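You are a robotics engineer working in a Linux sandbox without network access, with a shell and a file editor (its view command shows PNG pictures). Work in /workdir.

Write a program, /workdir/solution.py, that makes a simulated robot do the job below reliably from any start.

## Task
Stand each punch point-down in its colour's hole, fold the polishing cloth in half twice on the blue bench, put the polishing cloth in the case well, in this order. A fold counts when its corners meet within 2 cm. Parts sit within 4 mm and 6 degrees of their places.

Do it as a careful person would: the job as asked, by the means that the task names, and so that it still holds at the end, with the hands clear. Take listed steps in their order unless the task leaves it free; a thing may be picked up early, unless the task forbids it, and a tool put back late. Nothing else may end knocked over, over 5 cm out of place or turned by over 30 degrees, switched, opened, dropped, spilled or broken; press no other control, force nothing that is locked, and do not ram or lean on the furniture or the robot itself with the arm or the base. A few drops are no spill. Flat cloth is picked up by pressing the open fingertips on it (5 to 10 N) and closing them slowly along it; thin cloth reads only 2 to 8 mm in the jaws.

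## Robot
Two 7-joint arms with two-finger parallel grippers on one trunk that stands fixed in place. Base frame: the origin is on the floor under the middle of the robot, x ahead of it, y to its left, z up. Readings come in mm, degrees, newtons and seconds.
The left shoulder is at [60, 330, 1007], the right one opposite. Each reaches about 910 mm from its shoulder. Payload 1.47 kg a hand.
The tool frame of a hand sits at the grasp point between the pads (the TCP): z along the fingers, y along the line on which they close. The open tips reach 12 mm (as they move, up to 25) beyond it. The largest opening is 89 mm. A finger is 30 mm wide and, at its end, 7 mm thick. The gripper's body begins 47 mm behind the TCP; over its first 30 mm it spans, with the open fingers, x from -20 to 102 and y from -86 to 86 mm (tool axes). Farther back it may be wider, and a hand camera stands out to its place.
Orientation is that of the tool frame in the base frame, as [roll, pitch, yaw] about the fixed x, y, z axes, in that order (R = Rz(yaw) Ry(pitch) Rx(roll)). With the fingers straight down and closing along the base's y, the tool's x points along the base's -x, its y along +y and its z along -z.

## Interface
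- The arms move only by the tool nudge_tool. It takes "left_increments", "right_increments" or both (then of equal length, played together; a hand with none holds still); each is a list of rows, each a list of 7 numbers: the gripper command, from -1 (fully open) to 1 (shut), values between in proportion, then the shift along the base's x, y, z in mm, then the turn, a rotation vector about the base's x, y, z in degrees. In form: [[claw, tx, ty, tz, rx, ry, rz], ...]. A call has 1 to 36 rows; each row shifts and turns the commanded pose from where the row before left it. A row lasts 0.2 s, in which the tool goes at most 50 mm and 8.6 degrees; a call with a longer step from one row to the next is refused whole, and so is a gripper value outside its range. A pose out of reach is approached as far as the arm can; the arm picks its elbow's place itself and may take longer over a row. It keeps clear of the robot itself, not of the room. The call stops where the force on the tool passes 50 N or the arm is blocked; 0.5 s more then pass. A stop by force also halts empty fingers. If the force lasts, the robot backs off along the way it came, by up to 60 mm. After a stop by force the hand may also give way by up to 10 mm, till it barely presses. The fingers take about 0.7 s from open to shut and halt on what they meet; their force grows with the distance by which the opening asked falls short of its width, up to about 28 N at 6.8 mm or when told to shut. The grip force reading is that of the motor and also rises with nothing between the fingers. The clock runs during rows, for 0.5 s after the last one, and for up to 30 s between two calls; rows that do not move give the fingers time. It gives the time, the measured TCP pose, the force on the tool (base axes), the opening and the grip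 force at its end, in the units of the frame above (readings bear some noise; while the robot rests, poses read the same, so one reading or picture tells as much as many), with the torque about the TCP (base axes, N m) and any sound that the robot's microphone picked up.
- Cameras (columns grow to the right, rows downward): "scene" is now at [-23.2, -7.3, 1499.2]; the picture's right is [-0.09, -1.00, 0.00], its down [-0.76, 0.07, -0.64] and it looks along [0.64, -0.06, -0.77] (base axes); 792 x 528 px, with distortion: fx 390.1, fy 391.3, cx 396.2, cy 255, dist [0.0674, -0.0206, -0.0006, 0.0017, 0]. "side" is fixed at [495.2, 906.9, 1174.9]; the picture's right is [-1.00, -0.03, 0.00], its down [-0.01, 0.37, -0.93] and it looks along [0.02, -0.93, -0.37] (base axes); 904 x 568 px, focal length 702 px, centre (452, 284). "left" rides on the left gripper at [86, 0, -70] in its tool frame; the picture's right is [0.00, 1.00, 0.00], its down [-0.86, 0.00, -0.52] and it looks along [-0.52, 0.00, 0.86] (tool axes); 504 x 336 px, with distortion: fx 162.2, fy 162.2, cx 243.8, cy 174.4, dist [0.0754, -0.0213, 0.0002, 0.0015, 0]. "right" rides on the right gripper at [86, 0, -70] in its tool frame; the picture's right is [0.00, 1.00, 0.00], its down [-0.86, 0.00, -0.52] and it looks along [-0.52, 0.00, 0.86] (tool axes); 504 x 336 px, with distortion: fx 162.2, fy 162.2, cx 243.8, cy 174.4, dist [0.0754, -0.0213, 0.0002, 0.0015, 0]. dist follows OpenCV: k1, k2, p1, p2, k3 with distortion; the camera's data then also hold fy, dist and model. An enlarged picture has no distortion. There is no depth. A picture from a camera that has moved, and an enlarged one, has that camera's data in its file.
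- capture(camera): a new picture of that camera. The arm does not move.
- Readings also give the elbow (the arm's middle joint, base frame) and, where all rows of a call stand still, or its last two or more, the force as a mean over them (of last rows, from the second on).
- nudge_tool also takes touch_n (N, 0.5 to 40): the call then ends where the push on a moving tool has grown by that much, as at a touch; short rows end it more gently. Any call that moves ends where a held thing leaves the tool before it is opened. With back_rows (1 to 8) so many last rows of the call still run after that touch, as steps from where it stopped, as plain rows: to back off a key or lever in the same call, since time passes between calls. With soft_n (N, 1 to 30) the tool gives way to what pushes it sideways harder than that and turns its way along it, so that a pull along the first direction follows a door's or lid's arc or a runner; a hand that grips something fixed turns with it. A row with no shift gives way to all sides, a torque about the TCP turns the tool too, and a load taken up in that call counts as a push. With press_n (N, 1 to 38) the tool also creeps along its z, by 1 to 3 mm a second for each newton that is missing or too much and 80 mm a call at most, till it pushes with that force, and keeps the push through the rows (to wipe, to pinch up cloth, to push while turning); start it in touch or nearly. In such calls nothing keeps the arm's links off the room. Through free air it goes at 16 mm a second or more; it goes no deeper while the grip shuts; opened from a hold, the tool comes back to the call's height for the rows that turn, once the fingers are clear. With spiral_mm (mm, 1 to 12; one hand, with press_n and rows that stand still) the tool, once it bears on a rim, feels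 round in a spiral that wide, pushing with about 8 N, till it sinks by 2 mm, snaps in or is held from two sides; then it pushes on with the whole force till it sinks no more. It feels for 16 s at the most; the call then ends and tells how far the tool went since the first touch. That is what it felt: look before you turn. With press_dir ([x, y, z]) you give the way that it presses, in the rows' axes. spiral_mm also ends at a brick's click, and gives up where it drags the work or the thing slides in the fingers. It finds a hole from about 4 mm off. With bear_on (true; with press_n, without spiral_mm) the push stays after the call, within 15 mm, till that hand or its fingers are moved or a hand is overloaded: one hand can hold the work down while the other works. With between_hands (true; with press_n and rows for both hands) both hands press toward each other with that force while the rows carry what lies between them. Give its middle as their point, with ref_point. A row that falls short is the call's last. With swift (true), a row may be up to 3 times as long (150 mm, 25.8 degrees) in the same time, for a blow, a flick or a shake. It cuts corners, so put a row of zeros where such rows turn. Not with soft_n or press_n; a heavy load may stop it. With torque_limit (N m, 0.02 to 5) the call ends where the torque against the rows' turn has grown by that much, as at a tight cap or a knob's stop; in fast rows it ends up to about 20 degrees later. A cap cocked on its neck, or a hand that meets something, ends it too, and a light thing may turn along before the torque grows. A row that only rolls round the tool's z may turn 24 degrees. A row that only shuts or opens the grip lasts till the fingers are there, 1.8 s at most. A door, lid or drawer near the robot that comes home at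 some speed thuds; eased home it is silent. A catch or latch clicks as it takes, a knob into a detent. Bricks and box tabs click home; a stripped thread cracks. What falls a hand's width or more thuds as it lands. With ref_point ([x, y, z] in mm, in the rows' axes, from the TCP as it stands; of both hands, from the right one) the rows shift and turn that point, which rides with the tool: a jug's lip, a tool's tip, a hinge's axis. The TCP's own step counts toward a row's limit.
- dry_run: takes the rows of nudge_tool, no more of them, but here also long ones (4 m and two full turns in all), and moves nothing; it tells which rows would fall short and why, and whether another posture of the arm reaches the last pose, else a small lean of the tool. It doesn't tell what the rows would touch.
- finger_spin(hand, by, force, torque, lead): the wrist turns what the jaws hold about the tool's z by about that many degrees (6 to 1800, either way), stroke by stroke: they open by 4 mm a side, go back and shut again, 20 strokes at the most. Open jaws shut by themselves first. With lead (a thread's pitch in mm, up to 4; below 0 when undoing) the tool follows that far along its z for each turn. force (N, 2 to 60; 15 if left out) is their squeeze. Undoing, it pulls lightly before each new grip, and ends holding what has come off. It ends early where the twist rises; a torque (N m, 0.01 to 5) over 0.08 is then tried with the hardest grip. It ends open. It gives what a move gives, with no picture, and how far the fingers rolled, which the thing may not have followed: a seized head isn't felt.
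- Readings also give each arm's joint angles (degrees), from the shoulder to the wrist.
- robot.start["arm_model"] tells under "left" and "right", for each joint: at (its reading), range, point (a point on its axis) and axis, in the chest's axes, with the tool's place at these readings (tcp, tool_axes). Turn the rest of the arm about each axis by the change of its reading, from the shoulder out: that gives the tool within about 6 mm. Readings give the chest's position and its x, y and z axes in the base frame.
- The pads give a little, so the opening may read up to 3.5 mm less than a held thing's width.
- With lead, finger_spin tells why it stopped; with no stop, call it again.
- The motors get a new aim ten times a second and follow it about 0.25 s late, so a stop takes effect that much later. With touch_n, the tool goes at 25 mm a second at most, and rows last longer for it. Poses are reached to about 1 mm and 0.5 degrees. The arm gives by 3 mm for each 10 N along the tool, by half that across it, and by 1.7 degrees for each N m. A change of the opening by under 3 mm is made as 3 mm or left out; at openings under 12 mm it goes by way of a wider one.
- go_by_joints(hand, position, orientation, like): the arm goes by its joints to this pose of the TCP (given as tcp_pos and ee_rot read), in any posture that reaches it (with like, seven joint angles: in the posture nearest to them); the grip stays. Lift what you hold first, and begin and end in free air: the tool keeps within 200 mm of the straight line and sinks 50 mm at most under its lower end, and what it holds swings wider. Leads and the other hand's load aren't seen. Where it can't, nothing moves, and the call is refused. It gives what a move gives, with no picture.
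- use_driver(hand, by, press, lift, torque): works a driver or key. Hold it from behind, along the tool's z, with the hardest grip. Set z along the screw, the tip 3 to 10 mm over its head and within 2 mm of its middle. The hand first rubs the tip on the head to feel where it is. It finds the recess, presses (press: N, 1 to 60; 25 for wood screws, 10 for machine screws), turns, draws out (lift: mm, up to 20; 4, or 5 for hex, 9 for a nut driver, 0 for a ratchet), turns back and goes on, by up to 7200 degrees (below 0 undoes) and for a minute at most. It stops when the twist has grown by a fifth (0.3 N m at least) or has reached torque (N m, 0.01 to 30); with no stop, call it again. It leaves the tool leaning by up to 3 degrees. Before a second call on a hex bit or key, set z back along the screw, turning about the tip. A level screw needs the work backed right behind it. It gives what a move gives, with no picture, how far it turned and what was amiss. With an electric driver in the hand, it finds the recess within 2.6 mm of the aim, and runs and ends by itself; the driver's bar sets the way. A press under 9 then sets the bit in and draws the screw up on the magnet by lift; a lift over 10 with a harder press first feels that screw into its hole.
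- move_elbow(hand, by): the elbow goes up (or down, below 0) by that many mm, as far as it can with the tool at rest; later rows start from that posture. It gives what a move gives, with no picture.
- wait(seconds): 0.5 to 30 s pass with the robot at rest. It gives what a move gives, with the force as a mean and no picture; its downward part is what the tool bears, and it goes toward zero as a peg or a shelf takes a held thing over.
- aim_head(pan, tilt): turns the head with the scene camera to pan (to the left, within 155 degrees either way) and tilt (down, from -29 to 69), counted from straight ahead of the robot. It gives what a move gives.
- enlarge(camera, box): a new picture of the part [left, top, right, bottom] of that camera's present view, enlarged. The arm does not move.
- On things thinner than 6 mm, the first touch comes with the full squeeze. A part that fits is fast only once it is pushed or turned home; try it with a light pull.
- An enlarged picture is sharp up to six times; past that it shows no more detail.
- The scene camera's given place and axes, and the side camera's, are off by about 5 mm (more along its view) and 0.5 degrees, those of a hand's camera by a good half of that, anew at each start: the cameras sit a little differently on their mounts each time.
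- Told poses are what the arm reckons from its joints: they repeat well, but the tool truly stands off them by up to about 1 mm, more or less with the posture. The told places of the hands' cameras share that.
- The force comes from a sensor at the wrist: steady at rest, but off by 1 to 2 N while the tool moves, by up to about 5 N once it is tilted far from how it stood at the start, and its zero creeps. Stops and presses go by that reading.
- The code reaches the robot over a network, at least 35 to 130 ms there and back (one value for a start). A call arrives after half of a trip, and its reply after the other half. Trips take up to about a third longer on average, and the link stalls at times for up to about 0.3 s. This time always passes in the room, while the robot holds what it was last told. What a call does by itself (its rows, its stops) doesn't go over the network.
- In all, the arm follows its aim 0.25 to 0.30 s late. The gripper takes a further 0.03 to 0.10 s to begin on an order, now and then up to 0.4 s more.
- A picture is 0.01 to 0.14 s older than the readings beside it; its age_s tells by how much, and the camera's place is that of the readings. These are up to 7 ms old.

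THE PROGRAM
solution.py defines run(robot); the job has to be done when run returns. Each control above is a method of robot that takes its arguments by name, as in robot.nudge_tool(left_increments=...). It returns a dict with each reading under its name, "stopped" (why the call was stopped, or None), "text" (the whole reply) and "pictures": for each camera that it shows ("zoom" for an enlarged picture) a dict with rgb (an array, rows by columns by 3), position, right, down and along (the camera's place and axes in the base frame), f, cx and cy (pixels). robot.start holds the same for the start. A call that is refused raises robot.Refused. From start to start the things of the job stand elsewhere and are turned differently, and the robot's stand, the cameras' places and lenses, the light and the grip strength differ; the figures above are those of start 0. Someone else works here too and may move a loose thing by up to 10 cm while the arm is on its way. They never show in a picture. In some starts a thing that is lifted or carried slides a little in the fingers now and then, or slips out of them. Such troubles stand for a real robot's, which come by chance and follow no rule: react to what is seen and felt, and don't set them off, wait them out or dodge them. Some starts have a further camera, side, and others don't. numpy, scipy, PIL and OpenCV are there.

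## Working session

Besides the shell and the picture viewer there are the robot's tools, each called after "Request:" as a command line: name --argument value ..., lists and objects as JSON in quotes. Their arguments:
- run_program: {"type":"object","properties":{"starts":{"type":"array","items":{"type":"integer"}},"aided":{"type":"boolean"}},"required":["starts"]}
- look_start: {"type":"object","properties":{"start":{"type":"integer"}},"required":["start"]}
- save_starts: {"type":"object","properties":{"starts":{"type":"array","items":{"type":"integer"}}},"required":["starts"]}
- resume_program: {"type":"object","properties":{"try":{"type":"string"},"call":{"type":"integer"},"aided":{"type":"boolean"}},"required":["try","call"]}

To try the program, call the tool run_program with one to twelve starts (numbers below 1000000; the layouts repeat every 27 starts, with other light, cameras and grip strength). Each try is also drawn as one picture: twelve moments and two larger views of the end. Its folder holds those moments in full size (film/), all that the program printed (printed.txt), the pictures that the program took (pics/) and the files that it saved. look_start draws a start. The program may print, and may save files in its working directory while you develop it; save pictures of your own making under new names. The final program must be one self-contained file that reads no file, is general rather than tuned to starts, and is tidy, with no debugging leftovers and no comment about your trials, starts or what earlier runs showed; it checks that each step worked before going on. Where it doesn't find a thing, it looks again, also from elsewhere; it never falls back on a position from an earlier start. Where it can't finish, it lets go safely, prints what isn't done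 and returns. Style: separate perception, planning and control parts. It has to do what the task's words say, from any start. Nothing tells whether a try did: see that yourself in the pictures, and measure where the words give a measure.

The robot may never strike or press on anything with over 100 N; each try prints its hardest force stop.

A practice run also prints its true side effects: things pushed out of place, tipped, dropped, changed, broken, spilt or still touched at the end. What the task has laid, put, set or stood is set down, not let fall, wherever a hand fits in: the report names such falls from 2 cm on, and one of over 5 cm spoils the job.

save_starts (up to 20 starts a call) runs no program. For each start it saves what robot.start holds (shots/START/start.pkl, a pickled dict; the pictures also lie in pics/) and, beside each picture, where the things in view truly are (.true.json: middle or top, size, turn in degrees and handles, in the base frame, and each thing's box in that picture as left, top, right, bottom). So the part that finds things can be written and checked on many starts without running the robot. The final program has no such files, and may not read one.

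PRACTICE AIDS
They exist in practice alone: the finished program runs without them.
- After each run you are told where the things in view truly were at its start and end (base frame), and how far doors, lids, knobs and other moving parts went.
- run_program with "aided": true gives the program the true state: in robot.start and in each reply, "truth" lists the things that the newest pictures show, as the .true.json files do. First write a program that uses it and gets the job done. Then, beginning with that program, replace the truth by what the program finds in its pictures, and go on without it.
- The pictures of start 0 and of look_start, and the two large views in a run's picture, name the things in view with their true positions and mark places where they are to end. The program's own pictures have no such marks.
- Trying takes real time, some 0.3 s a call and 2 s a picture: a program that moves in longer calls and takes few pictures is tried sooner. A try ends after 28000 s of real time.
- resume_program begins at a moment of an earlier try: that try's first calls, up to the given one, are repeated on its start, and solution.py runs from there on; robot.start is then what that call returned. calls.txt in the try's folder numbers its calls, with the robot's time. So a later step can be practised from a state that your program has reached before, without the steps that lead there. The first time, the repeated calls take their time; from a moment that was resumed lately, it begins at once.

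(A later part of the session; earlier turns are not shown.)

```bash
cd /workdir && wc -l solution.py && python dev/lint.py; md5sum solution.py; ls
```

```text
2297 solution.py
e900a797d4726c6a9df2f13b764669b7  solution.py
__pycache__
build.sh
dev
final.sh
pics
runs
shots
solution.py
src
src_027
src_030
src_031
src_053
src_056
src_060
src_065
src_070
src_075
src_081
src_089
start0
v
```

Request:
run_program --starts '[329,331,332,333,334,347,349,339,345,330,337,335]'

```text
start 329: the program ran to its end; ended at 1885 s after 963 calls; force stops 0; side effects: none; picture: runs/089_start329/film.png
truly, at the start (base frame, mm): gift case middle [673.0, -53.0, 771.0], turned -103.0 degrees; white grip punch middle [599.0, -333.0, 802.0], turned -103.0 degrees; yellow grip punch middle [478.0, -305.0, 804.0], turned -103.0 degrees; orange grip punch middle [659.0, -347.0, 806.0], turned -103.0 degrees; red grip punch middle [539.0, -319.0, 808.0], turned -103.0 degrees; pink grip punch middle [690.0, -354.0, 810.0], turned -103.0 degrees; purple grip punch middle [448.0, -298.0, 812.0], turned -103.0 degrees; blue grip punch middle [569.0, -326.0, 814.0], turned -103.0 degrees; green grip punch middle [629.0, -340.0, 816.0], turned -103.0 degrees; black grip punch middle [508.0, -312.0, 818.0], turned -103.0 degrees; polishing cloth middle [555.0, 295.0, 756.0], its own corners [[577.0, 334.0, 741.0], [636.0, 249.0, 757.0], [625.0, 195.0, 741.0], [484.0, 318.0, 742.0]], 35% lying open; blue bench top [805.0, 100.0, 740.0], turned -90.0 degrees; case well top [655.0, -49.0, 746.0], turned -103.0 degrees
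truly, at the end (base frame, mm): gift case middle [674.0, -53.0, 771.0], turned -103.0 degrees; white grip punch middle [795.0, 45.0, 802.0], turned -78.0 degrees; yellow grip punch middle [787.0, 15.0, 804.0], turned -127.0 degrees; orange grip punch middle [780.0, -15.0, 806.0], turned -129.0 degrees; red grip punch middle [773.0, -45.0, 808.0], turned -32.0 degrees; pink grip punch middle [765.0, -76.0, 810.0], turned -47.0 degrees; purple grip punch middle [759.0, -105.0, 812.0], turned -36.0 degrees; blue grip punch middle [751.0, -136.0, 814.0], turned -55.0 degrees; green grip punch middle [744.0, -165.0, 816.0], turned -8.0 degrees; black grip punch middle [737.0, -196.0, 818.0], turned -95.0 degrees; polishing cloth middle [697.0, 324.0, 744.0], its own corners [[603.0, 343.0, 752.0], [596.0, 337.0, 741.0], [604.0, 343.0, 754.0], [605.0, 349.0, 752.0]], 28% lying open; blue bench top [805.0, 100.0, 740.0], turned -90.0 degrees; case well top [656.0, -49.0, 746.0], turned -103.0 degrees
Trouble: the cloth is not folded and in the well
Not done: the cloth does not lie folded in the well

start 331: the program ran to its end; ended at 488 s after 279 calls; force stops 0; side effects: none; picture: runs/089_start331/film.png
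truly, at the start (base frame, mm): gift case middle [696.0, 9.0, 771.0], turned 66.0 degrees; white grip punch middle [578.0, -247.0, 802.0], turned -80.0 degrees; yellow grip punch middle [456.0, -267.0, 804.0], turned -80.0 degrees; orange grip punch middle [639.0, -236.0, 806.0], turned -80.0 degrees; red grip punch middle [517.0, -257.0, 808.0], turned -80.0 degrees; pink grip punch middle [670.0, -231.0, 810.0], turned -80.0 degrees; purple grip punch middle [425.0, -273.0, 812.0], turned -80.0 degrees; blue grip punch middle [548.0, -252.0, 814.0], turned -80.0 degrees; green grip punch middle [609.0, -241.0, 816.0], turned -80.0 degrees; black grip punch middle [487.0, -262.0, 818.0], turned -80.0 degrees; polishing cloth middle [580.0, 359.0, 758.0], its own corners [[605.0, 430.0, 741.0], [689.0, 337.0, 754.0], [635.0, 257.0, 741.0], [503.0, 365.0, 743.0]], 37% lying open; blue bench top [755.0, 150.0, 740.0], turned -90.0 degrees; case well top [713.0, 1.0, 746.0], turned 66.0 degrees
truly, at the end (base frame, mm): gift case middle [696.0, 9.0, 771.0], turned 66.0 degrees; white grip punch middle [559.0, -65.0, 802.0], turned -40.0 degrees; yellow grip punch middle [572.0, -37.0, 804.0], turned -39.0 degrees; orange grip punch middle [585.0, -9.0, 806.0], turned -39.0 degrees; red grip punch middle [598.0, 19.0, 808.0], turned -49.0 degrees; pink grip punch middle [611.0, 48.0, 810.0], turned -39.0 degrees; purple grip punch middle [623.0, 76.0, 812.0], turned -47.0 degrees; blue grip punch middle [636.0, 104.0, 814.0], turned -47.0 degrees; green grip punch middle [649.0, 132.0, 816.0], turned -47.0 degrees; black grip punch middle [662.0, 160.0, 818.0], turned -54.0 degrees; polishing cloth middle [716.0, -1.0, 750.0], its own corners [[810.0, 38.0, 749.0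], [807.0, 37.0, 750.0], [811.0, 28.0, 751.0], [803.0, 25.0, 748.0]], 28% lying open; blue bench top [755.0, 150.0, 740.0], turned -90.0 degrees; case well top [713.0, 1.0, 746.0], turned 66.0 degrees
Done.

start 332: the program ran to its end; ended at 552 s after 302 calls; force stops 0; side effects: none; picture: runs/089_start332/film.png
truly, at the start (base frame, mm): gift case middle [686.0, -80.0, 771.0], turned 92.0 degrees; white grip punch middle [738.0, -379.0, 802.0], turned -80.0 degrees; yellow grip punch middle [616.0, -400.0, 804.0], turned -80.0 degrees; orange grip punch middle [799.0, -369.0, 806.0], turned -80.0 degrees; red grip punch middle [677.0, -390.0, 808.0], turned -80.0 degrees; pink grip punch middle [830.0, -364.0, 810.0], turned -80.0 degrees; purple grip punch middle [585.0, -406.0, 812.0], turned -80.0 degrees; blue grip punch middle [707.0, -385.0, 814.0], turned -80.0 degrees; green grip punch middle [768.0, -374.0, 816.0], turned -80.0 degrees; black grip punch middle [646.0, -395.0, 818.0], turned -80.0 degrees; polishing cloth middle [677.0, 242.0, 758.0], its own corners [[698.0, 310.0, 741.0], [770.0, 245.0, 741.0], [743.0, 148.0, 744.0], [597.0, 285.0, 741.0]], 35% lying open; blue bench top [855.0, 50.0, 740.0], turned -90.0 degrees; case well top [705.0, -79.0, 746.0], turned 92.0 degrees
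truly, at the end (base frame, mm): gift case middle [686.0, -80.0, 771.0], turned 92.0 degrees; white grip punch middle [597.0, -207.0, 802.0], turned -10.0 degrees; yellow grip punch middle [596.0, -176.0, 804.0], turned -1.0 degrees; orange grip punch middle [595.0, -145.0, 806.0], turned -9.0 degrees; red grip punch middle [593.0, -115.0, 808.0], turned -1.0 degrees; pink grip punch middle [592.0, -83.0, 810.0], turned 2.0 degrees; purple grip punch middle [591.0, -52.0, 812.0], turned -1.0 degrees; blue grip punch middle [589.0, -21.0, 814.0], turned -8.0 degrees; green grip punch middle [588.0, 10.0, 816.0], turned -10.0 degrees; black grip punch middle [587.0, 40.0, 818.0], turned -38.0 degrees; polishing cloth middle [706.0, -80.0, 750.0], its own corners [[763.0, 2.0, 749.0], [765.0, -1.0, 752.0], [769.0, -11.0, 747.0], [770.0, -1.0, 749.0]], 27% lying open; blue bench top [855.0, 50.0, 740.0], turned -90.0 degrees; case well top [705.0, -79.0, 746.0], turned 92.0 degrees
Done.

start 333: the program ran to its end; ended at 573 s after 312 calls; force stops 0; side effects: none; picture: runs/089_start333/film.png
truly, at the start (base frame, mm): gift case middle [708.0, -91.0, 771.0], turned 104.0 degrees; white grip punch middle [627.0, -393.0, 802.0], turned -100.0 degrees; yellow grip punch middle [505.0, -373.0, 804.0], turned -100.0 degrees; orange grip punch middle [688.0, -403.0, 806.0], turned -100.0 degrees; red grip punch middle [566.0, -383.0, 808.0], turned -100.0 degrees; pink grip punch middle [719.0, -408.0, 810.0], turned -100.0 degrees; purple grip punch middle [474.0, -367.0, 812.0], turned -100.0 degrees; blue grip punch middle [597.0, -388.0, 814.0], turned -100.0 degrees; green grip punch middle [658.0, -398.0, 816.0], turned -100.0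 degrees; black grip punch middle [536.0, -378.0, 818.0], turned -100.0 degrees; polishing cloth middle [548.0, 296.0, 756.0], its own corners [[582.0, 341.0, 744.0], [643.0, 271.0, 745.0], [597.0, 206.0, 741.0], [403.0, 345.0, 741.0]], 39% lying open; blue bench top [805.0, 50.0, 740.0], turned -90.0 degrees; case well top [727.0, -86.0, 746.0], turned 104.0 degrees
truly, at the end (base frame, mm): gift case middle [708.0, -91.0, 771.0], turned 104.0 degrees; white grip punch middle [648.0, -234.0, 802.0], turned -151.0 degrees; yellow grip punch middle [640.0, -204.0, 804.0], turned -151.0 degrees; orange grip punch middle [632.0, -174.0, 806.0], turned -8.0 degrees; red grip punch middle [625.0, -144.0, 808.0], turned -1.0 degrees; pink grip punch middle [617.0, -114.0, 810.0], turned -1.0 degrees; purple grip punch middle [610.0, -84.0, 812.0], turned -1.0 degrees; blue grip punch middle [602.0, -54.0, 814.0], turned -1.0 degrees; green grip punch middle [595.0, -23.0, 816.0], turned -1.0 degrees; black grip punch middle [587.0, 6.0, 818.0], turned -61.0 degrees; polishing cloth middle [733.0, -83.0, 750.0], its own corners [[787.0, 3.0, 753.0], [782.0, 0.0, 754.0], [793.0, -14.0, 747.0], [788.0, -1.0, 747.0]], 27% lying open; blue bench top [805.0, 50.0, 740.0], turned -90.0 degrees; case well top [727.0, -86.0, 746.0], turned 104.0 degrees
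Done.

start 334: the program ran to its end; ended at 526 s after 303 calls; force stops 0; side effects: none; picture: runs/089_start334/film.png
truly, at the start (base frame, mm): gift case middle [736.0, -103.0, 771.0], turned 33.0 degrees; white grip punch middle [686.0, -450.0, 802.0], turned -108.0 degrees; yellow grip punch middle [569.0, -412.0, 804.0], turned -108.0 degrees; orange grip punch middle [745.0, -469.0, 806.0], turned -108.0 degrees; red grip punch middle [627.0, -431.0, 808.0], turned -108.0 degrees; pink grip punch middle [775.0, -479.0, 810.0], turned -108.0 degrees; purple grip punch middle [539.0, -402.0, 812.0], turned -108.0 degrees; blue grip punch middle [657.0, -441.0, 814.0], turned -108.0 degrees; green grip punch middle [716.0, -460.0, 816.0], turned -108.0 degrees; black grip punch middle [598.0, -421.0, 818.0], turned -108.0 degrees; polishing cloth middle [514.0, 234.0, 755.0], its own corners [[527.0, 286.0, 742.0], [600.0, 268.0, 742.0], [607.0, 159.0, 741.0], [376.0, 210.0, 741.0]], 40% lying open; blue bench top [755.0, 0.0, 740.0], turned -90.0 degrees; case well top [746.0, -119.0, 746.0], turned 33.0 degrees
truly, at the end (base frame, mm): gift case middle [736.0, -103.0, 771.0], turned 33.0 degrees; white grip punch middle [581.0, -93.0, 802.0], turned -75.0 degrees; yellow grip punch middle [606.0, -76.0, 804.0], turned -74.0 degrees; orange grip punch middle [633.0, -59.0, 806.0], turned -74.0 degrees; red grip punch middle [658.0, -42.0, 808.0], turned -75.0 degrees; pink grip punch middle [684.0, -25.0, 810.0], turned -64.0 degrees; purple grip punch middle [710.0, -8.0, 812.0], turned -74.0 degrees; blue grip punch middle [736.0, 9.0, 814.0], turned -64.0 degrees; green grip punch middle [762.0, 26.0, 816.0], turned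 -75.0 degrees; black grip punch middle [788.0, 44.0, 818.0], turned -74.0 degrees; polishing cloth middle [747.0, -121.0, 751.0], its own corners [[847.0, -131.0, 752.0], [845.0, -134.0, 753.0], [839.0, -137.0, 747.0], [845.0, -135.0, 751.0]], 28% lying open; blue bench top [755.0, 0.0, 740.0], turned -90.0 degrees; case well top [746.0, -119.0, 746.0], turned 33.0 degrees
Done.

start 347: the program ran to its end; ended at 538 s after 296 calls; force stops 0; side effects: none; picture: runs/089_start347/film.png
truly, at the start (base frame, mm): gift case middle [660.0, -62.0, 771.0], turned 48.0 degrees; white grip punch middle [656.0, -382.0, 802.0], turned -65.0 degrees; yellow grip punch middle [543.0, -434.0, 804.0], turned -65.0 degrees; orange grip punch middle [712.0, -356.0, 806.0], turned -65.0 degrees; red grip punch middle [600.0, -408.0, 808.0], turned -65.0 degrees; pink grip punch middle [740.0, -343.0, 810.0], turned -65.0 degrees; purple grip punch middle [515.0, -447.0, 812.0], turned -65.0 degrees; blue grip punch middle [628.0, -395.0, 814.0], turned -65.0 degrees; green grip punch middle [684.0, -369.0, 816.0], turned -65.0 degrees; black grip punch middle [572.0, -421.0, 818.0], turned -65.0 degrees; polishing cloth middle [551.0, 266.0, 757.0], its own corners [[588.0, 322.0, 741.0], [630.0, 243.0, 741.0], [591.0, 150.0, 741.0], [437.0, 306.0, 741.0]], 33% lying open; blue bench top [755.0, 50.0, 740.0], turned -90.0 degrees; case well top [674.0, -75.0, 746.0], turned 48.0 degrees; tempering block middle [628.0, -395.0, 771.0], turned 25.0 degrees
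truly, at the end (base frame, mm): gift case middle [660.0, -62.0, 771.0], turned 48.0 degrees; white grip punch middle [507.0, -92.0, 802.0], turned -45.0 degrees; yellow grip punch middle [528.0, -69.0, 804.0], turned -45.0 degrees; orange grip punch middle [549.0, -46.0, 806.0], turned -39.0 degrees; red grip punch middle [569.0, -23.0, 808.0], turned -37.0 degrees; pink grip punch middle [590.0, 0.0, 810.0], turned -47.0 degrees; purple grip punch middle [610.0, 24.0, 812.0], turned -37.0 degrees; blue grip punch middle [631.0, 47.0, 814.0], turned -47.0 degrees; green grip punch middle [651.0, 70.0, 816.0], turned -47.0 degrees; black grip punch middle [672.0, 93.0, 818.0], turned -57.0 degrees; polishing cloth middle [677.0, -75.0, 750.0], its own corners [[775.0, -59.0, 750.0], [774.0, -63.0, 752.0], [773.0, -71.0, 747.0], [776.0, -66.0, 749.0]], 28% lying open; blue bench top [755.0, 50.0, 740.0], turned -90.0 degrees; case well top [674.0, -75.0, 746.0], turned 48.0 degrees
Done.

start 349: the program ran to its end; ended at 514 s after 291 calls; force stops 0; side effects: none; picture: runs/089_start349/film.png
truly, at the start (base frame, mm): gift case middle [706.0, -107.0, 771.0], turned 171.0 degrees; white grip punch middle [628.0, -401.0, 802.0], turned -88.0 degrees; yellow grip punch middle [504.0, -405.0, 804.0], turned -88.0 degrees; orange grip punch middle [690.0, -399.0, 806.0], turned -88.0 degrees; red grip punch middle [566.0, -403.0, 808.0], turned -88.0 degrees; pink grip punch middle [721.0, -398.0, 810.0], turned -88.0 degrees; purple grip punch middle [473.0, -406.0, 812.0], turned -88.0 degrees; blue grip punch middle [597.0, -402.0, 814.0], turned -88.0 degrees; green grip punch middle [659.0, -400.0, 816.0], turned -88.0 degrees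; black grip punch middle [535.0, -404.0, 818.0], turned -88.0 degrees; polishing cloth middle [511.0, 236.0, 756.0], its own corners [[525.0, 301.0, 741.0], [593.0, 263.0, 741.0], [593.0, 129.0, 741.0], [354.0, 241.0, 741.0]], 43% lying open; blue bench top [755.0, 0.0, 740.0], turned -90.0 degrees; case well top [709.0, -88.0, 746.0], turned 171.0 degrees
truly, at the end (base frame, mm): gift case middle [706.0, -107.0, 771.0], turned 171.0 degrees; white grip punch middle [813.0, -219.0, 802.0], turned -88.0 degrees; yellow grip punch middle [783.0, -215.0, 804.0], turned -89.0 degrees; orange grip punch middle [752.0, -209.0, 806.0], turned -89.0 degrees; red grip punch middle [722.0, -205.0, 808.0], turned -80.0 degrees; pink grip punch middle [691.0, -200.0, 810.0], turned -66.0 degrees; purple grip punch middle [661.0, -195.0, 812.0], turned -66.0 degrees; blue grip punch middle [630.0, -190.0, 814.0], turned -65.0 degrees; green grip punch middle [600.0, -185.0, 816.0], turned -66.0 degrees; black grip punch middle [569.0, -180.0, 818.0], turned -67.0 degrees; polishing cloth middle [711.0, -87.0, 749.0], its own corners [[795.0, -31.0, 748.0], [793.0, -37.0, 747.0], [787.0, -29.0, 752.0], [795.0, -31.0, 750.0]], 27% lying open; blue bench top [755.0, 0.0, 740.0], turned -90.0 degrees; case well top [709.0, -88.0, 746.0], turned 171.0 degrees
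Done.

start 339: the program ran to its end; ended at 546 s after 305 calls; force stops 0; side effects: none; picture: runs/089_start339/film.png
truly, at the start (base frame, mm): gift case middle [594.0, 2.0, 771.0], turned 172.0 degrees; white grip punch middle [614.0, -276.0, 802.0], turned -72.0 degrees; yellow grip punch middle [496.0, -313.0, 804.0], turned -72.0 degrees; orange grip punch middle [674.0, -257.0, 806.0], turned -72.0 degrees; red grip punch middle [555.0, -295.0, 808.0], turned -72.0 degrees; pink grip punch middle [703.0, -248.0, 810.0], turned -72.0 degrees; purple grip punch middle [467.0, -323.0, 812.0], turned -72.0 degrees; blue grip punch middle [585.0, -285.0, 814.0], turned -72.0 degrees; green grip punch middle [644.0, -266.0, 816.0], turned -72.0 degrees; black grip punch middle [526.0, -304.0, 818.0], turned -72.0 degrees; polishing cloth middle [478.0, 325.0, 758.0], its own corners [[505.0, 393.0, 742.0], [584.0, 325.0, 753.0], [535.0, 239.0, 749.0], [368.0, 356.0, 741.0]], 37% lying open; blue bench top [755.0, 150.0, 740.0], turned -90.0 degrees; case well top [596.0, 21.0, 746.0], turned 172.0 degrees
truly, at the end (base frame, mm): gift case middle [594.0, 2.0, 771.0], turned 172.0 degrees; white grip punch middle [704.0, -108.0, 802.0], turned -80.0 degrees; yellow grip punch middle [673.0, -104.0, 804.0], turned -59.0 degrees; orange grip punch middle [643.0, -100.0, 806.0], turned -64.0 degrees; red grip punch middle [612.0, -96.0, 808.0], turned -65.0 degrees; pink grip punch middle [581.0, -92.0, 810.0], turned -60.0 degrees; purple grip punch middle [551.0, -87.0, 812.0], turned -56.0 degrees; blue grip punch middle [520.0, -83.0, 814.0], turned -65.0 degrees; green grip punch middle [489.0, -79.0, 816.0], turned -65.0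 degrees; black grip punch middle [459.0, -75.0, 818.0], turned -48.0 degrees; polishing cloth middle [598.0, 22.0, 750.0], its own corners [[669.0, 82.0, 770.0], [679.0, 75.0, 767.0], [674.0, 77.0, 750.0], [644.0, 67.0, 753.0]], 27% lying open; blue bench top [755.0, 150.0, 740.0], turned -90.0 degrees; case well top [596.0, 20.0, 746.0], turned 172.0 degrees
Done.

start 345: the program ran to its end; ended at 498 s after 290 calls; force stops 0; side effects: none; picture: runs/089_start345/film.png
truly, at the start (base frame, mm): gift case middle [616.0, -22.0, 771.0], turned 134.0 degrees; white grip punch middle [636.0, -292.0, 802.0], turned -86.0 degrees; yellow grip punch middle [512.0, -302.0, 804.0], turned -86.0 degrees; orange grip punch middle [698.0, -288.0, 806.0], turned -86.0 degrees; red grip punch middle [574.0, -297.0, 808.0], turned -86.0 degrees; pink grip punch middle [729.0, -285.0, 810.0], turned -86.0 degrees; purple grip punch middle [481.0, -304.0, 812.0], turned -86.0 degrees; blue grip punch middle [605.0, -295.0, 814.0], turned -86.0 degrees; green grip punch middle [667.0, -290.0, 816.0], turned -86.0 degrees; black grip punch middle [543.0, -299.0, 818.0], turned -86.0 degrees; polishing cloth middle [542.0, 345.0, 756.0], its own corners [[575.0, 407.0, 741.0], [622.0, 341.0, 741.0], [567.0, 210.0, 741.0], [467.0, 394.0, 741.0]], 39% lying open; blue bench top [755.0, 150.0, 740.0], turned -90.0 degrees; case well top [630.0, -9.0, 746.0], turned 134.0 degrees
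truly, at the end (base frame, mm): gift case middle [616.0, -21.0, 771.0], turned 134.0 degrees; white grip punch middle [635.0, -176.0, 802.0], turned -113.0 degrees; yellow grip punch middle [614.0, -154.0, 804.0], turned -113.0 degrees; orange grip punch middle [592.0, -132.0, 806.0], turned -113.0 degrees; red grip punch middle [571.0, -109.0, 808.0], turned -113.0 degrees; pink grip punch middle [549.0, -86.0, 810.0], turned -128.0 degrees; purple grip punch middle [527.0, -65.0, 812.0], turned -114.0 degrees; blue grip punch middle [506.0, -42.0, 814.0], turned -113.0 degrees; green grip punch middle [484.0, -20.0, 816.0], turned -113.0 degrees; black grip punch middle [462.0, 2.0, 818.0], turned -53.0 degrees; polishing cloth middle [634.0, -9.0, 749.0], its own corners [[734.0, -12.0, 750.0], [730.0, -10.0, 747.0], [730.0, -10.0, 753.0], [734.0, -14.0, 751.0]], 28% lying open; blue bench top [755.0, 150.0, 740.0], turned -90.0 degrees; case well top [630.0, -8.0, 746.0], turned 134.0 degrees
Done.

start 330: the program ran to its end; ended at 508 s after 284 calls; force stops 0; side effects: none; picture: runs/089_start330/film.png
truly, at the start (base frame, mm): gift case middle [690.0, 84.0, 771.0], turned 170.0 degrees; white grip punch middle [685.0, -225.0, 802.0], turned -106.0 degrees; yellow grip punch middle [566.0, -190.0, 804.0], turned -106.0 degrees; orange grip punch middle [745.0, -243.0, 806.0], turned -106.0 degrees; red grip punch middle [626.0, -208.0, 808.0], turned -106.0 degrees; pink grip punch middle [774.0, -252.0, 810.0], turned -106.0 degrees; purple grip punch middle [536.0, -182.0, 812.0], turned -106.0 degrees; blue grip punch middle [655.0, -217.0, 814.0], turned -106.0 degrees; green grip punch middle [715.0, -234.0, 816.0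], turned -106.0 degrees; black grip punch middle [596.0, -199.0, 818.0], turned -106.0 degrees; polishing cloth middle [549.0, 434.0, 755.0], its own corners [[576.0, 501.0, 741.0], [628.0, 430.0, 741.0], [592.0, 311.0, 741.0], [461.0, 471.0, 741.0]], 38% lying open; blue bench top [755.0, 200.0, 740.0], turned -90.0 degrees; case well top [693.0, 103.0, 746.0], turned 170.0 degrees
truly, at the end (base frame, mm): gift case middle [690.0, 84.0, 771.0], turned 170.0 degrees; white grip punch middle [795.0, -30.0, 802.0], turned -118.0 degrees; yellow grip punch middle [765.0, -25.0, 804.0], turned -112.0 degrees; orange grip punch middle [734.0, -19.0, 806.0], turned -120.0 degrees; red grip punch middle [704.0, -14.0, 808.0], turned -119.0 degrees; pink grip punch middle [673.0, -8.0, 810.0], turned -110.0 degrees; purple grip punch middle [643.0, -3.0, 812.0], turned -112.0 degrees; blue grip punch middle [613.0, 2.0, 814.0], turned -97.0 degrees; green grip punch middle [582.0, 8.0, 816.0], turned -97.0 degrees; black grip punch middle [552.0, 13.0, 818.0], turned -75.0 degrees; polishing cloth middle [696.0, 104.0, 750.0], its own corners [[779.0, 163.0, 748.0], [776.0, 150.0, 747.0], [770.0, 165.0, 752.0], [779.0, 160.0, 752.0]], 28% lying open; blue bench top [755.0, 200.0, 740.0], turned -90.0 degrees; case well top [693.0, 103.0, 746.0], turned 170.0 degrees
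Done.

start 337: the program ran to its end; ended at 482 s after 277 calls; force stops 0; side effects: none; picture: runs/089_start337/film.png
truly, at the start (base frame, mm): gift case middle [618.0, -22.0, 771.0], turned -153.0 degrees; white grip punch middle [628.0, -340.0, 802.0], turned -105.0 degrees; yellow grip punch middle [508.0, -308.0, 804.0], turned -105.0 degrees; orange grip punch middle [688.0, -357.0, 806.0], turned -105.0 degrees; red grip punch middle [568.0, -324.0, 808.0], turned -105.0 degrees; pink grip punch middle [718.0, -365.0, 810.0], turned -105.0 degrees; purple grip punch middle [478.0, -300.0, 812.0], turned -105.0 degrees; blue grip punch middle [598.0, -332.0, 814.0], turned -105.0 degrees; green grip punch middle [658.0, -348.0, 816.0], turned -105.0 degrees; black grip punch middle [538.0, -316.0, 818.0], turned -105.0 degrees; polishing cloth middle [496.0, 350.0, 756.0], its own corners [[502.0, 413.0, 741.0], [569.0, 338.0, 778.0], [574.0, 257.0, 741.0], [359.0, 352.0, 741.0]], 38% lying open; blue bench top [755.0, 100.0, 740.0], turned -90.0 degrees; case well top [610.0, -5.0, 746.0], turned -153.0 degrees
truly, at the end (base frame, mm): gift case middle [618.0, -22.0, 771.0], turned -153.0 degrees; white grip punch middle [772.0, -49.0, 802.0], turned -72.0 degrees; yellow grip punch middle [744.0, -63.0, 804.0], turned -80.0 degrees; orange grip punch middle [717.0, -77.0, 806.0], turned -72.0 degrees; red grip punch middle [689.0, -92.0, 808.0], turned -82.0 degrees; pink grip punch middle [662.0, -106.0, 810.0], turned -83.0 degrees; purple grip punch middle [634.0, -120.0, 812.0], turned -89.0 degrees; blue grip punch middle [607.0, -134.0, 814.0], turned -83.0 degrees; green grip punch middle [579.0, -148.0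, 816.0], turned -80.0 degrees; black grip punch middle [551.0, -163.0, 818.0], turned -90.0 degrees; polishing cloth middle [609.0, -4.0, 751.0], its own corners [[634.0, 89.0, 753.0], [644.0, 91.0, 750.0], [643.0, 89.0, 749.0], [641.0, 86.0, 747.0]], 28% lying open; blue bench top [755.0, 100.0, 740.0], turned -90.0 degrees; case well top [610.0, -5.0, 746.0], turned -153.0 degrees
Done.

start 335: the program ran to its end; ended at 1201 s after 628 calls; force stops 4, the hardest at 57 N; side effects: none; picture: runs/089_start335/film.png
truly, at the start (base frame, mm): gift case middle [682.0, -45.0, 771.0], turned -19.0 degrees; white grip punch middle [537.0, -319.0, 802.0], turned -79.0 degrees; yellow grip punch middle [415.0, -343.0, 804.0], turned -79.0 degrees; orange grip punch middle [598.0, -307.0, 806.0], turned -79.0 degrees; red grip punch middle [476.0, -331.0, 808.0], turned -79.0 degrees; pink grip punch middle [628.0, -300.0, 810.0], turned -79.0 degrees; purple grip punch middle [385.0, -350.0, 812.0], turned -79.0 degrees; blue grip punch middle [507.0, -325.0, 814.0], turned -79.0 degrees; green grip punch middle [567.0, -313.0, 816.0], turned -79.0 degrees; black grip punch middle [446.0, -337.0, 818.0], turned -79.0 degrees; polishing cloth middle [444.0, 318.0, 754.0], its own corners [[483.0, 384.0, 741.0], [532.0, 310.0, 741.0], [490.0, 206.0, 741.0], [294.0, 366.0, 741.0]], 42% lying open; blue bench top [655.0, 50.0, 740.0], turned -90.0 degrees; case well top [676.0, -63.0, 746.0], turned -19.0 degrees; tempering block middle [507.0, -325.0, 771.0], turned 11.0 degrees
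truly, at the end (base frame, mm): gift case middle [682.0, -45.0, 771.0], turned -19.0 degrees; white grip punch middle [595.0, 85.0, 802.0], turned -77.0 degrees; yellow grip punch middle [625.0, 74.0, 804.0], turned -77.0 degrees; orange grip punch middle [654.0, 64.0, 806.0], turned -76.0 degrees; red grip punch middle [684.0, 54.0, 808.0], turned -76.0 degrees; pink grip punch middle [713.0, 44.0, 810.0], turned -101.0 degrees; purple grip punch middle [742.0, 34.0, 812.0], turned -76.0 degrees; blue grip punch middle [771.0, 24.0, 814.0], turned -94.0 degrees; green grip punch middle [800.0, 14.0, 816.0], turned -67.0 degrees; black grip punch middle [830.0, 4.0, 818.0], turned -64.0 degrees; polishing cloth middle [680.0, -65.0, 750.0], its own corners [[728.0, -154.0, 751.0], [722.0, -153.0, 759.0], [723.0, -143.0, 747.0], [728.0, -151.0, 747.0]], 27% lying open; blue bench top [655.0, 50.0, 740.0], turned -90.0 degrees; case well top [676.0, -63.0, 746.0], turned -19.0 degrees; tempering block middle [507.0, -325.0, 771.0], turned 11.0 degrees
Done.
```

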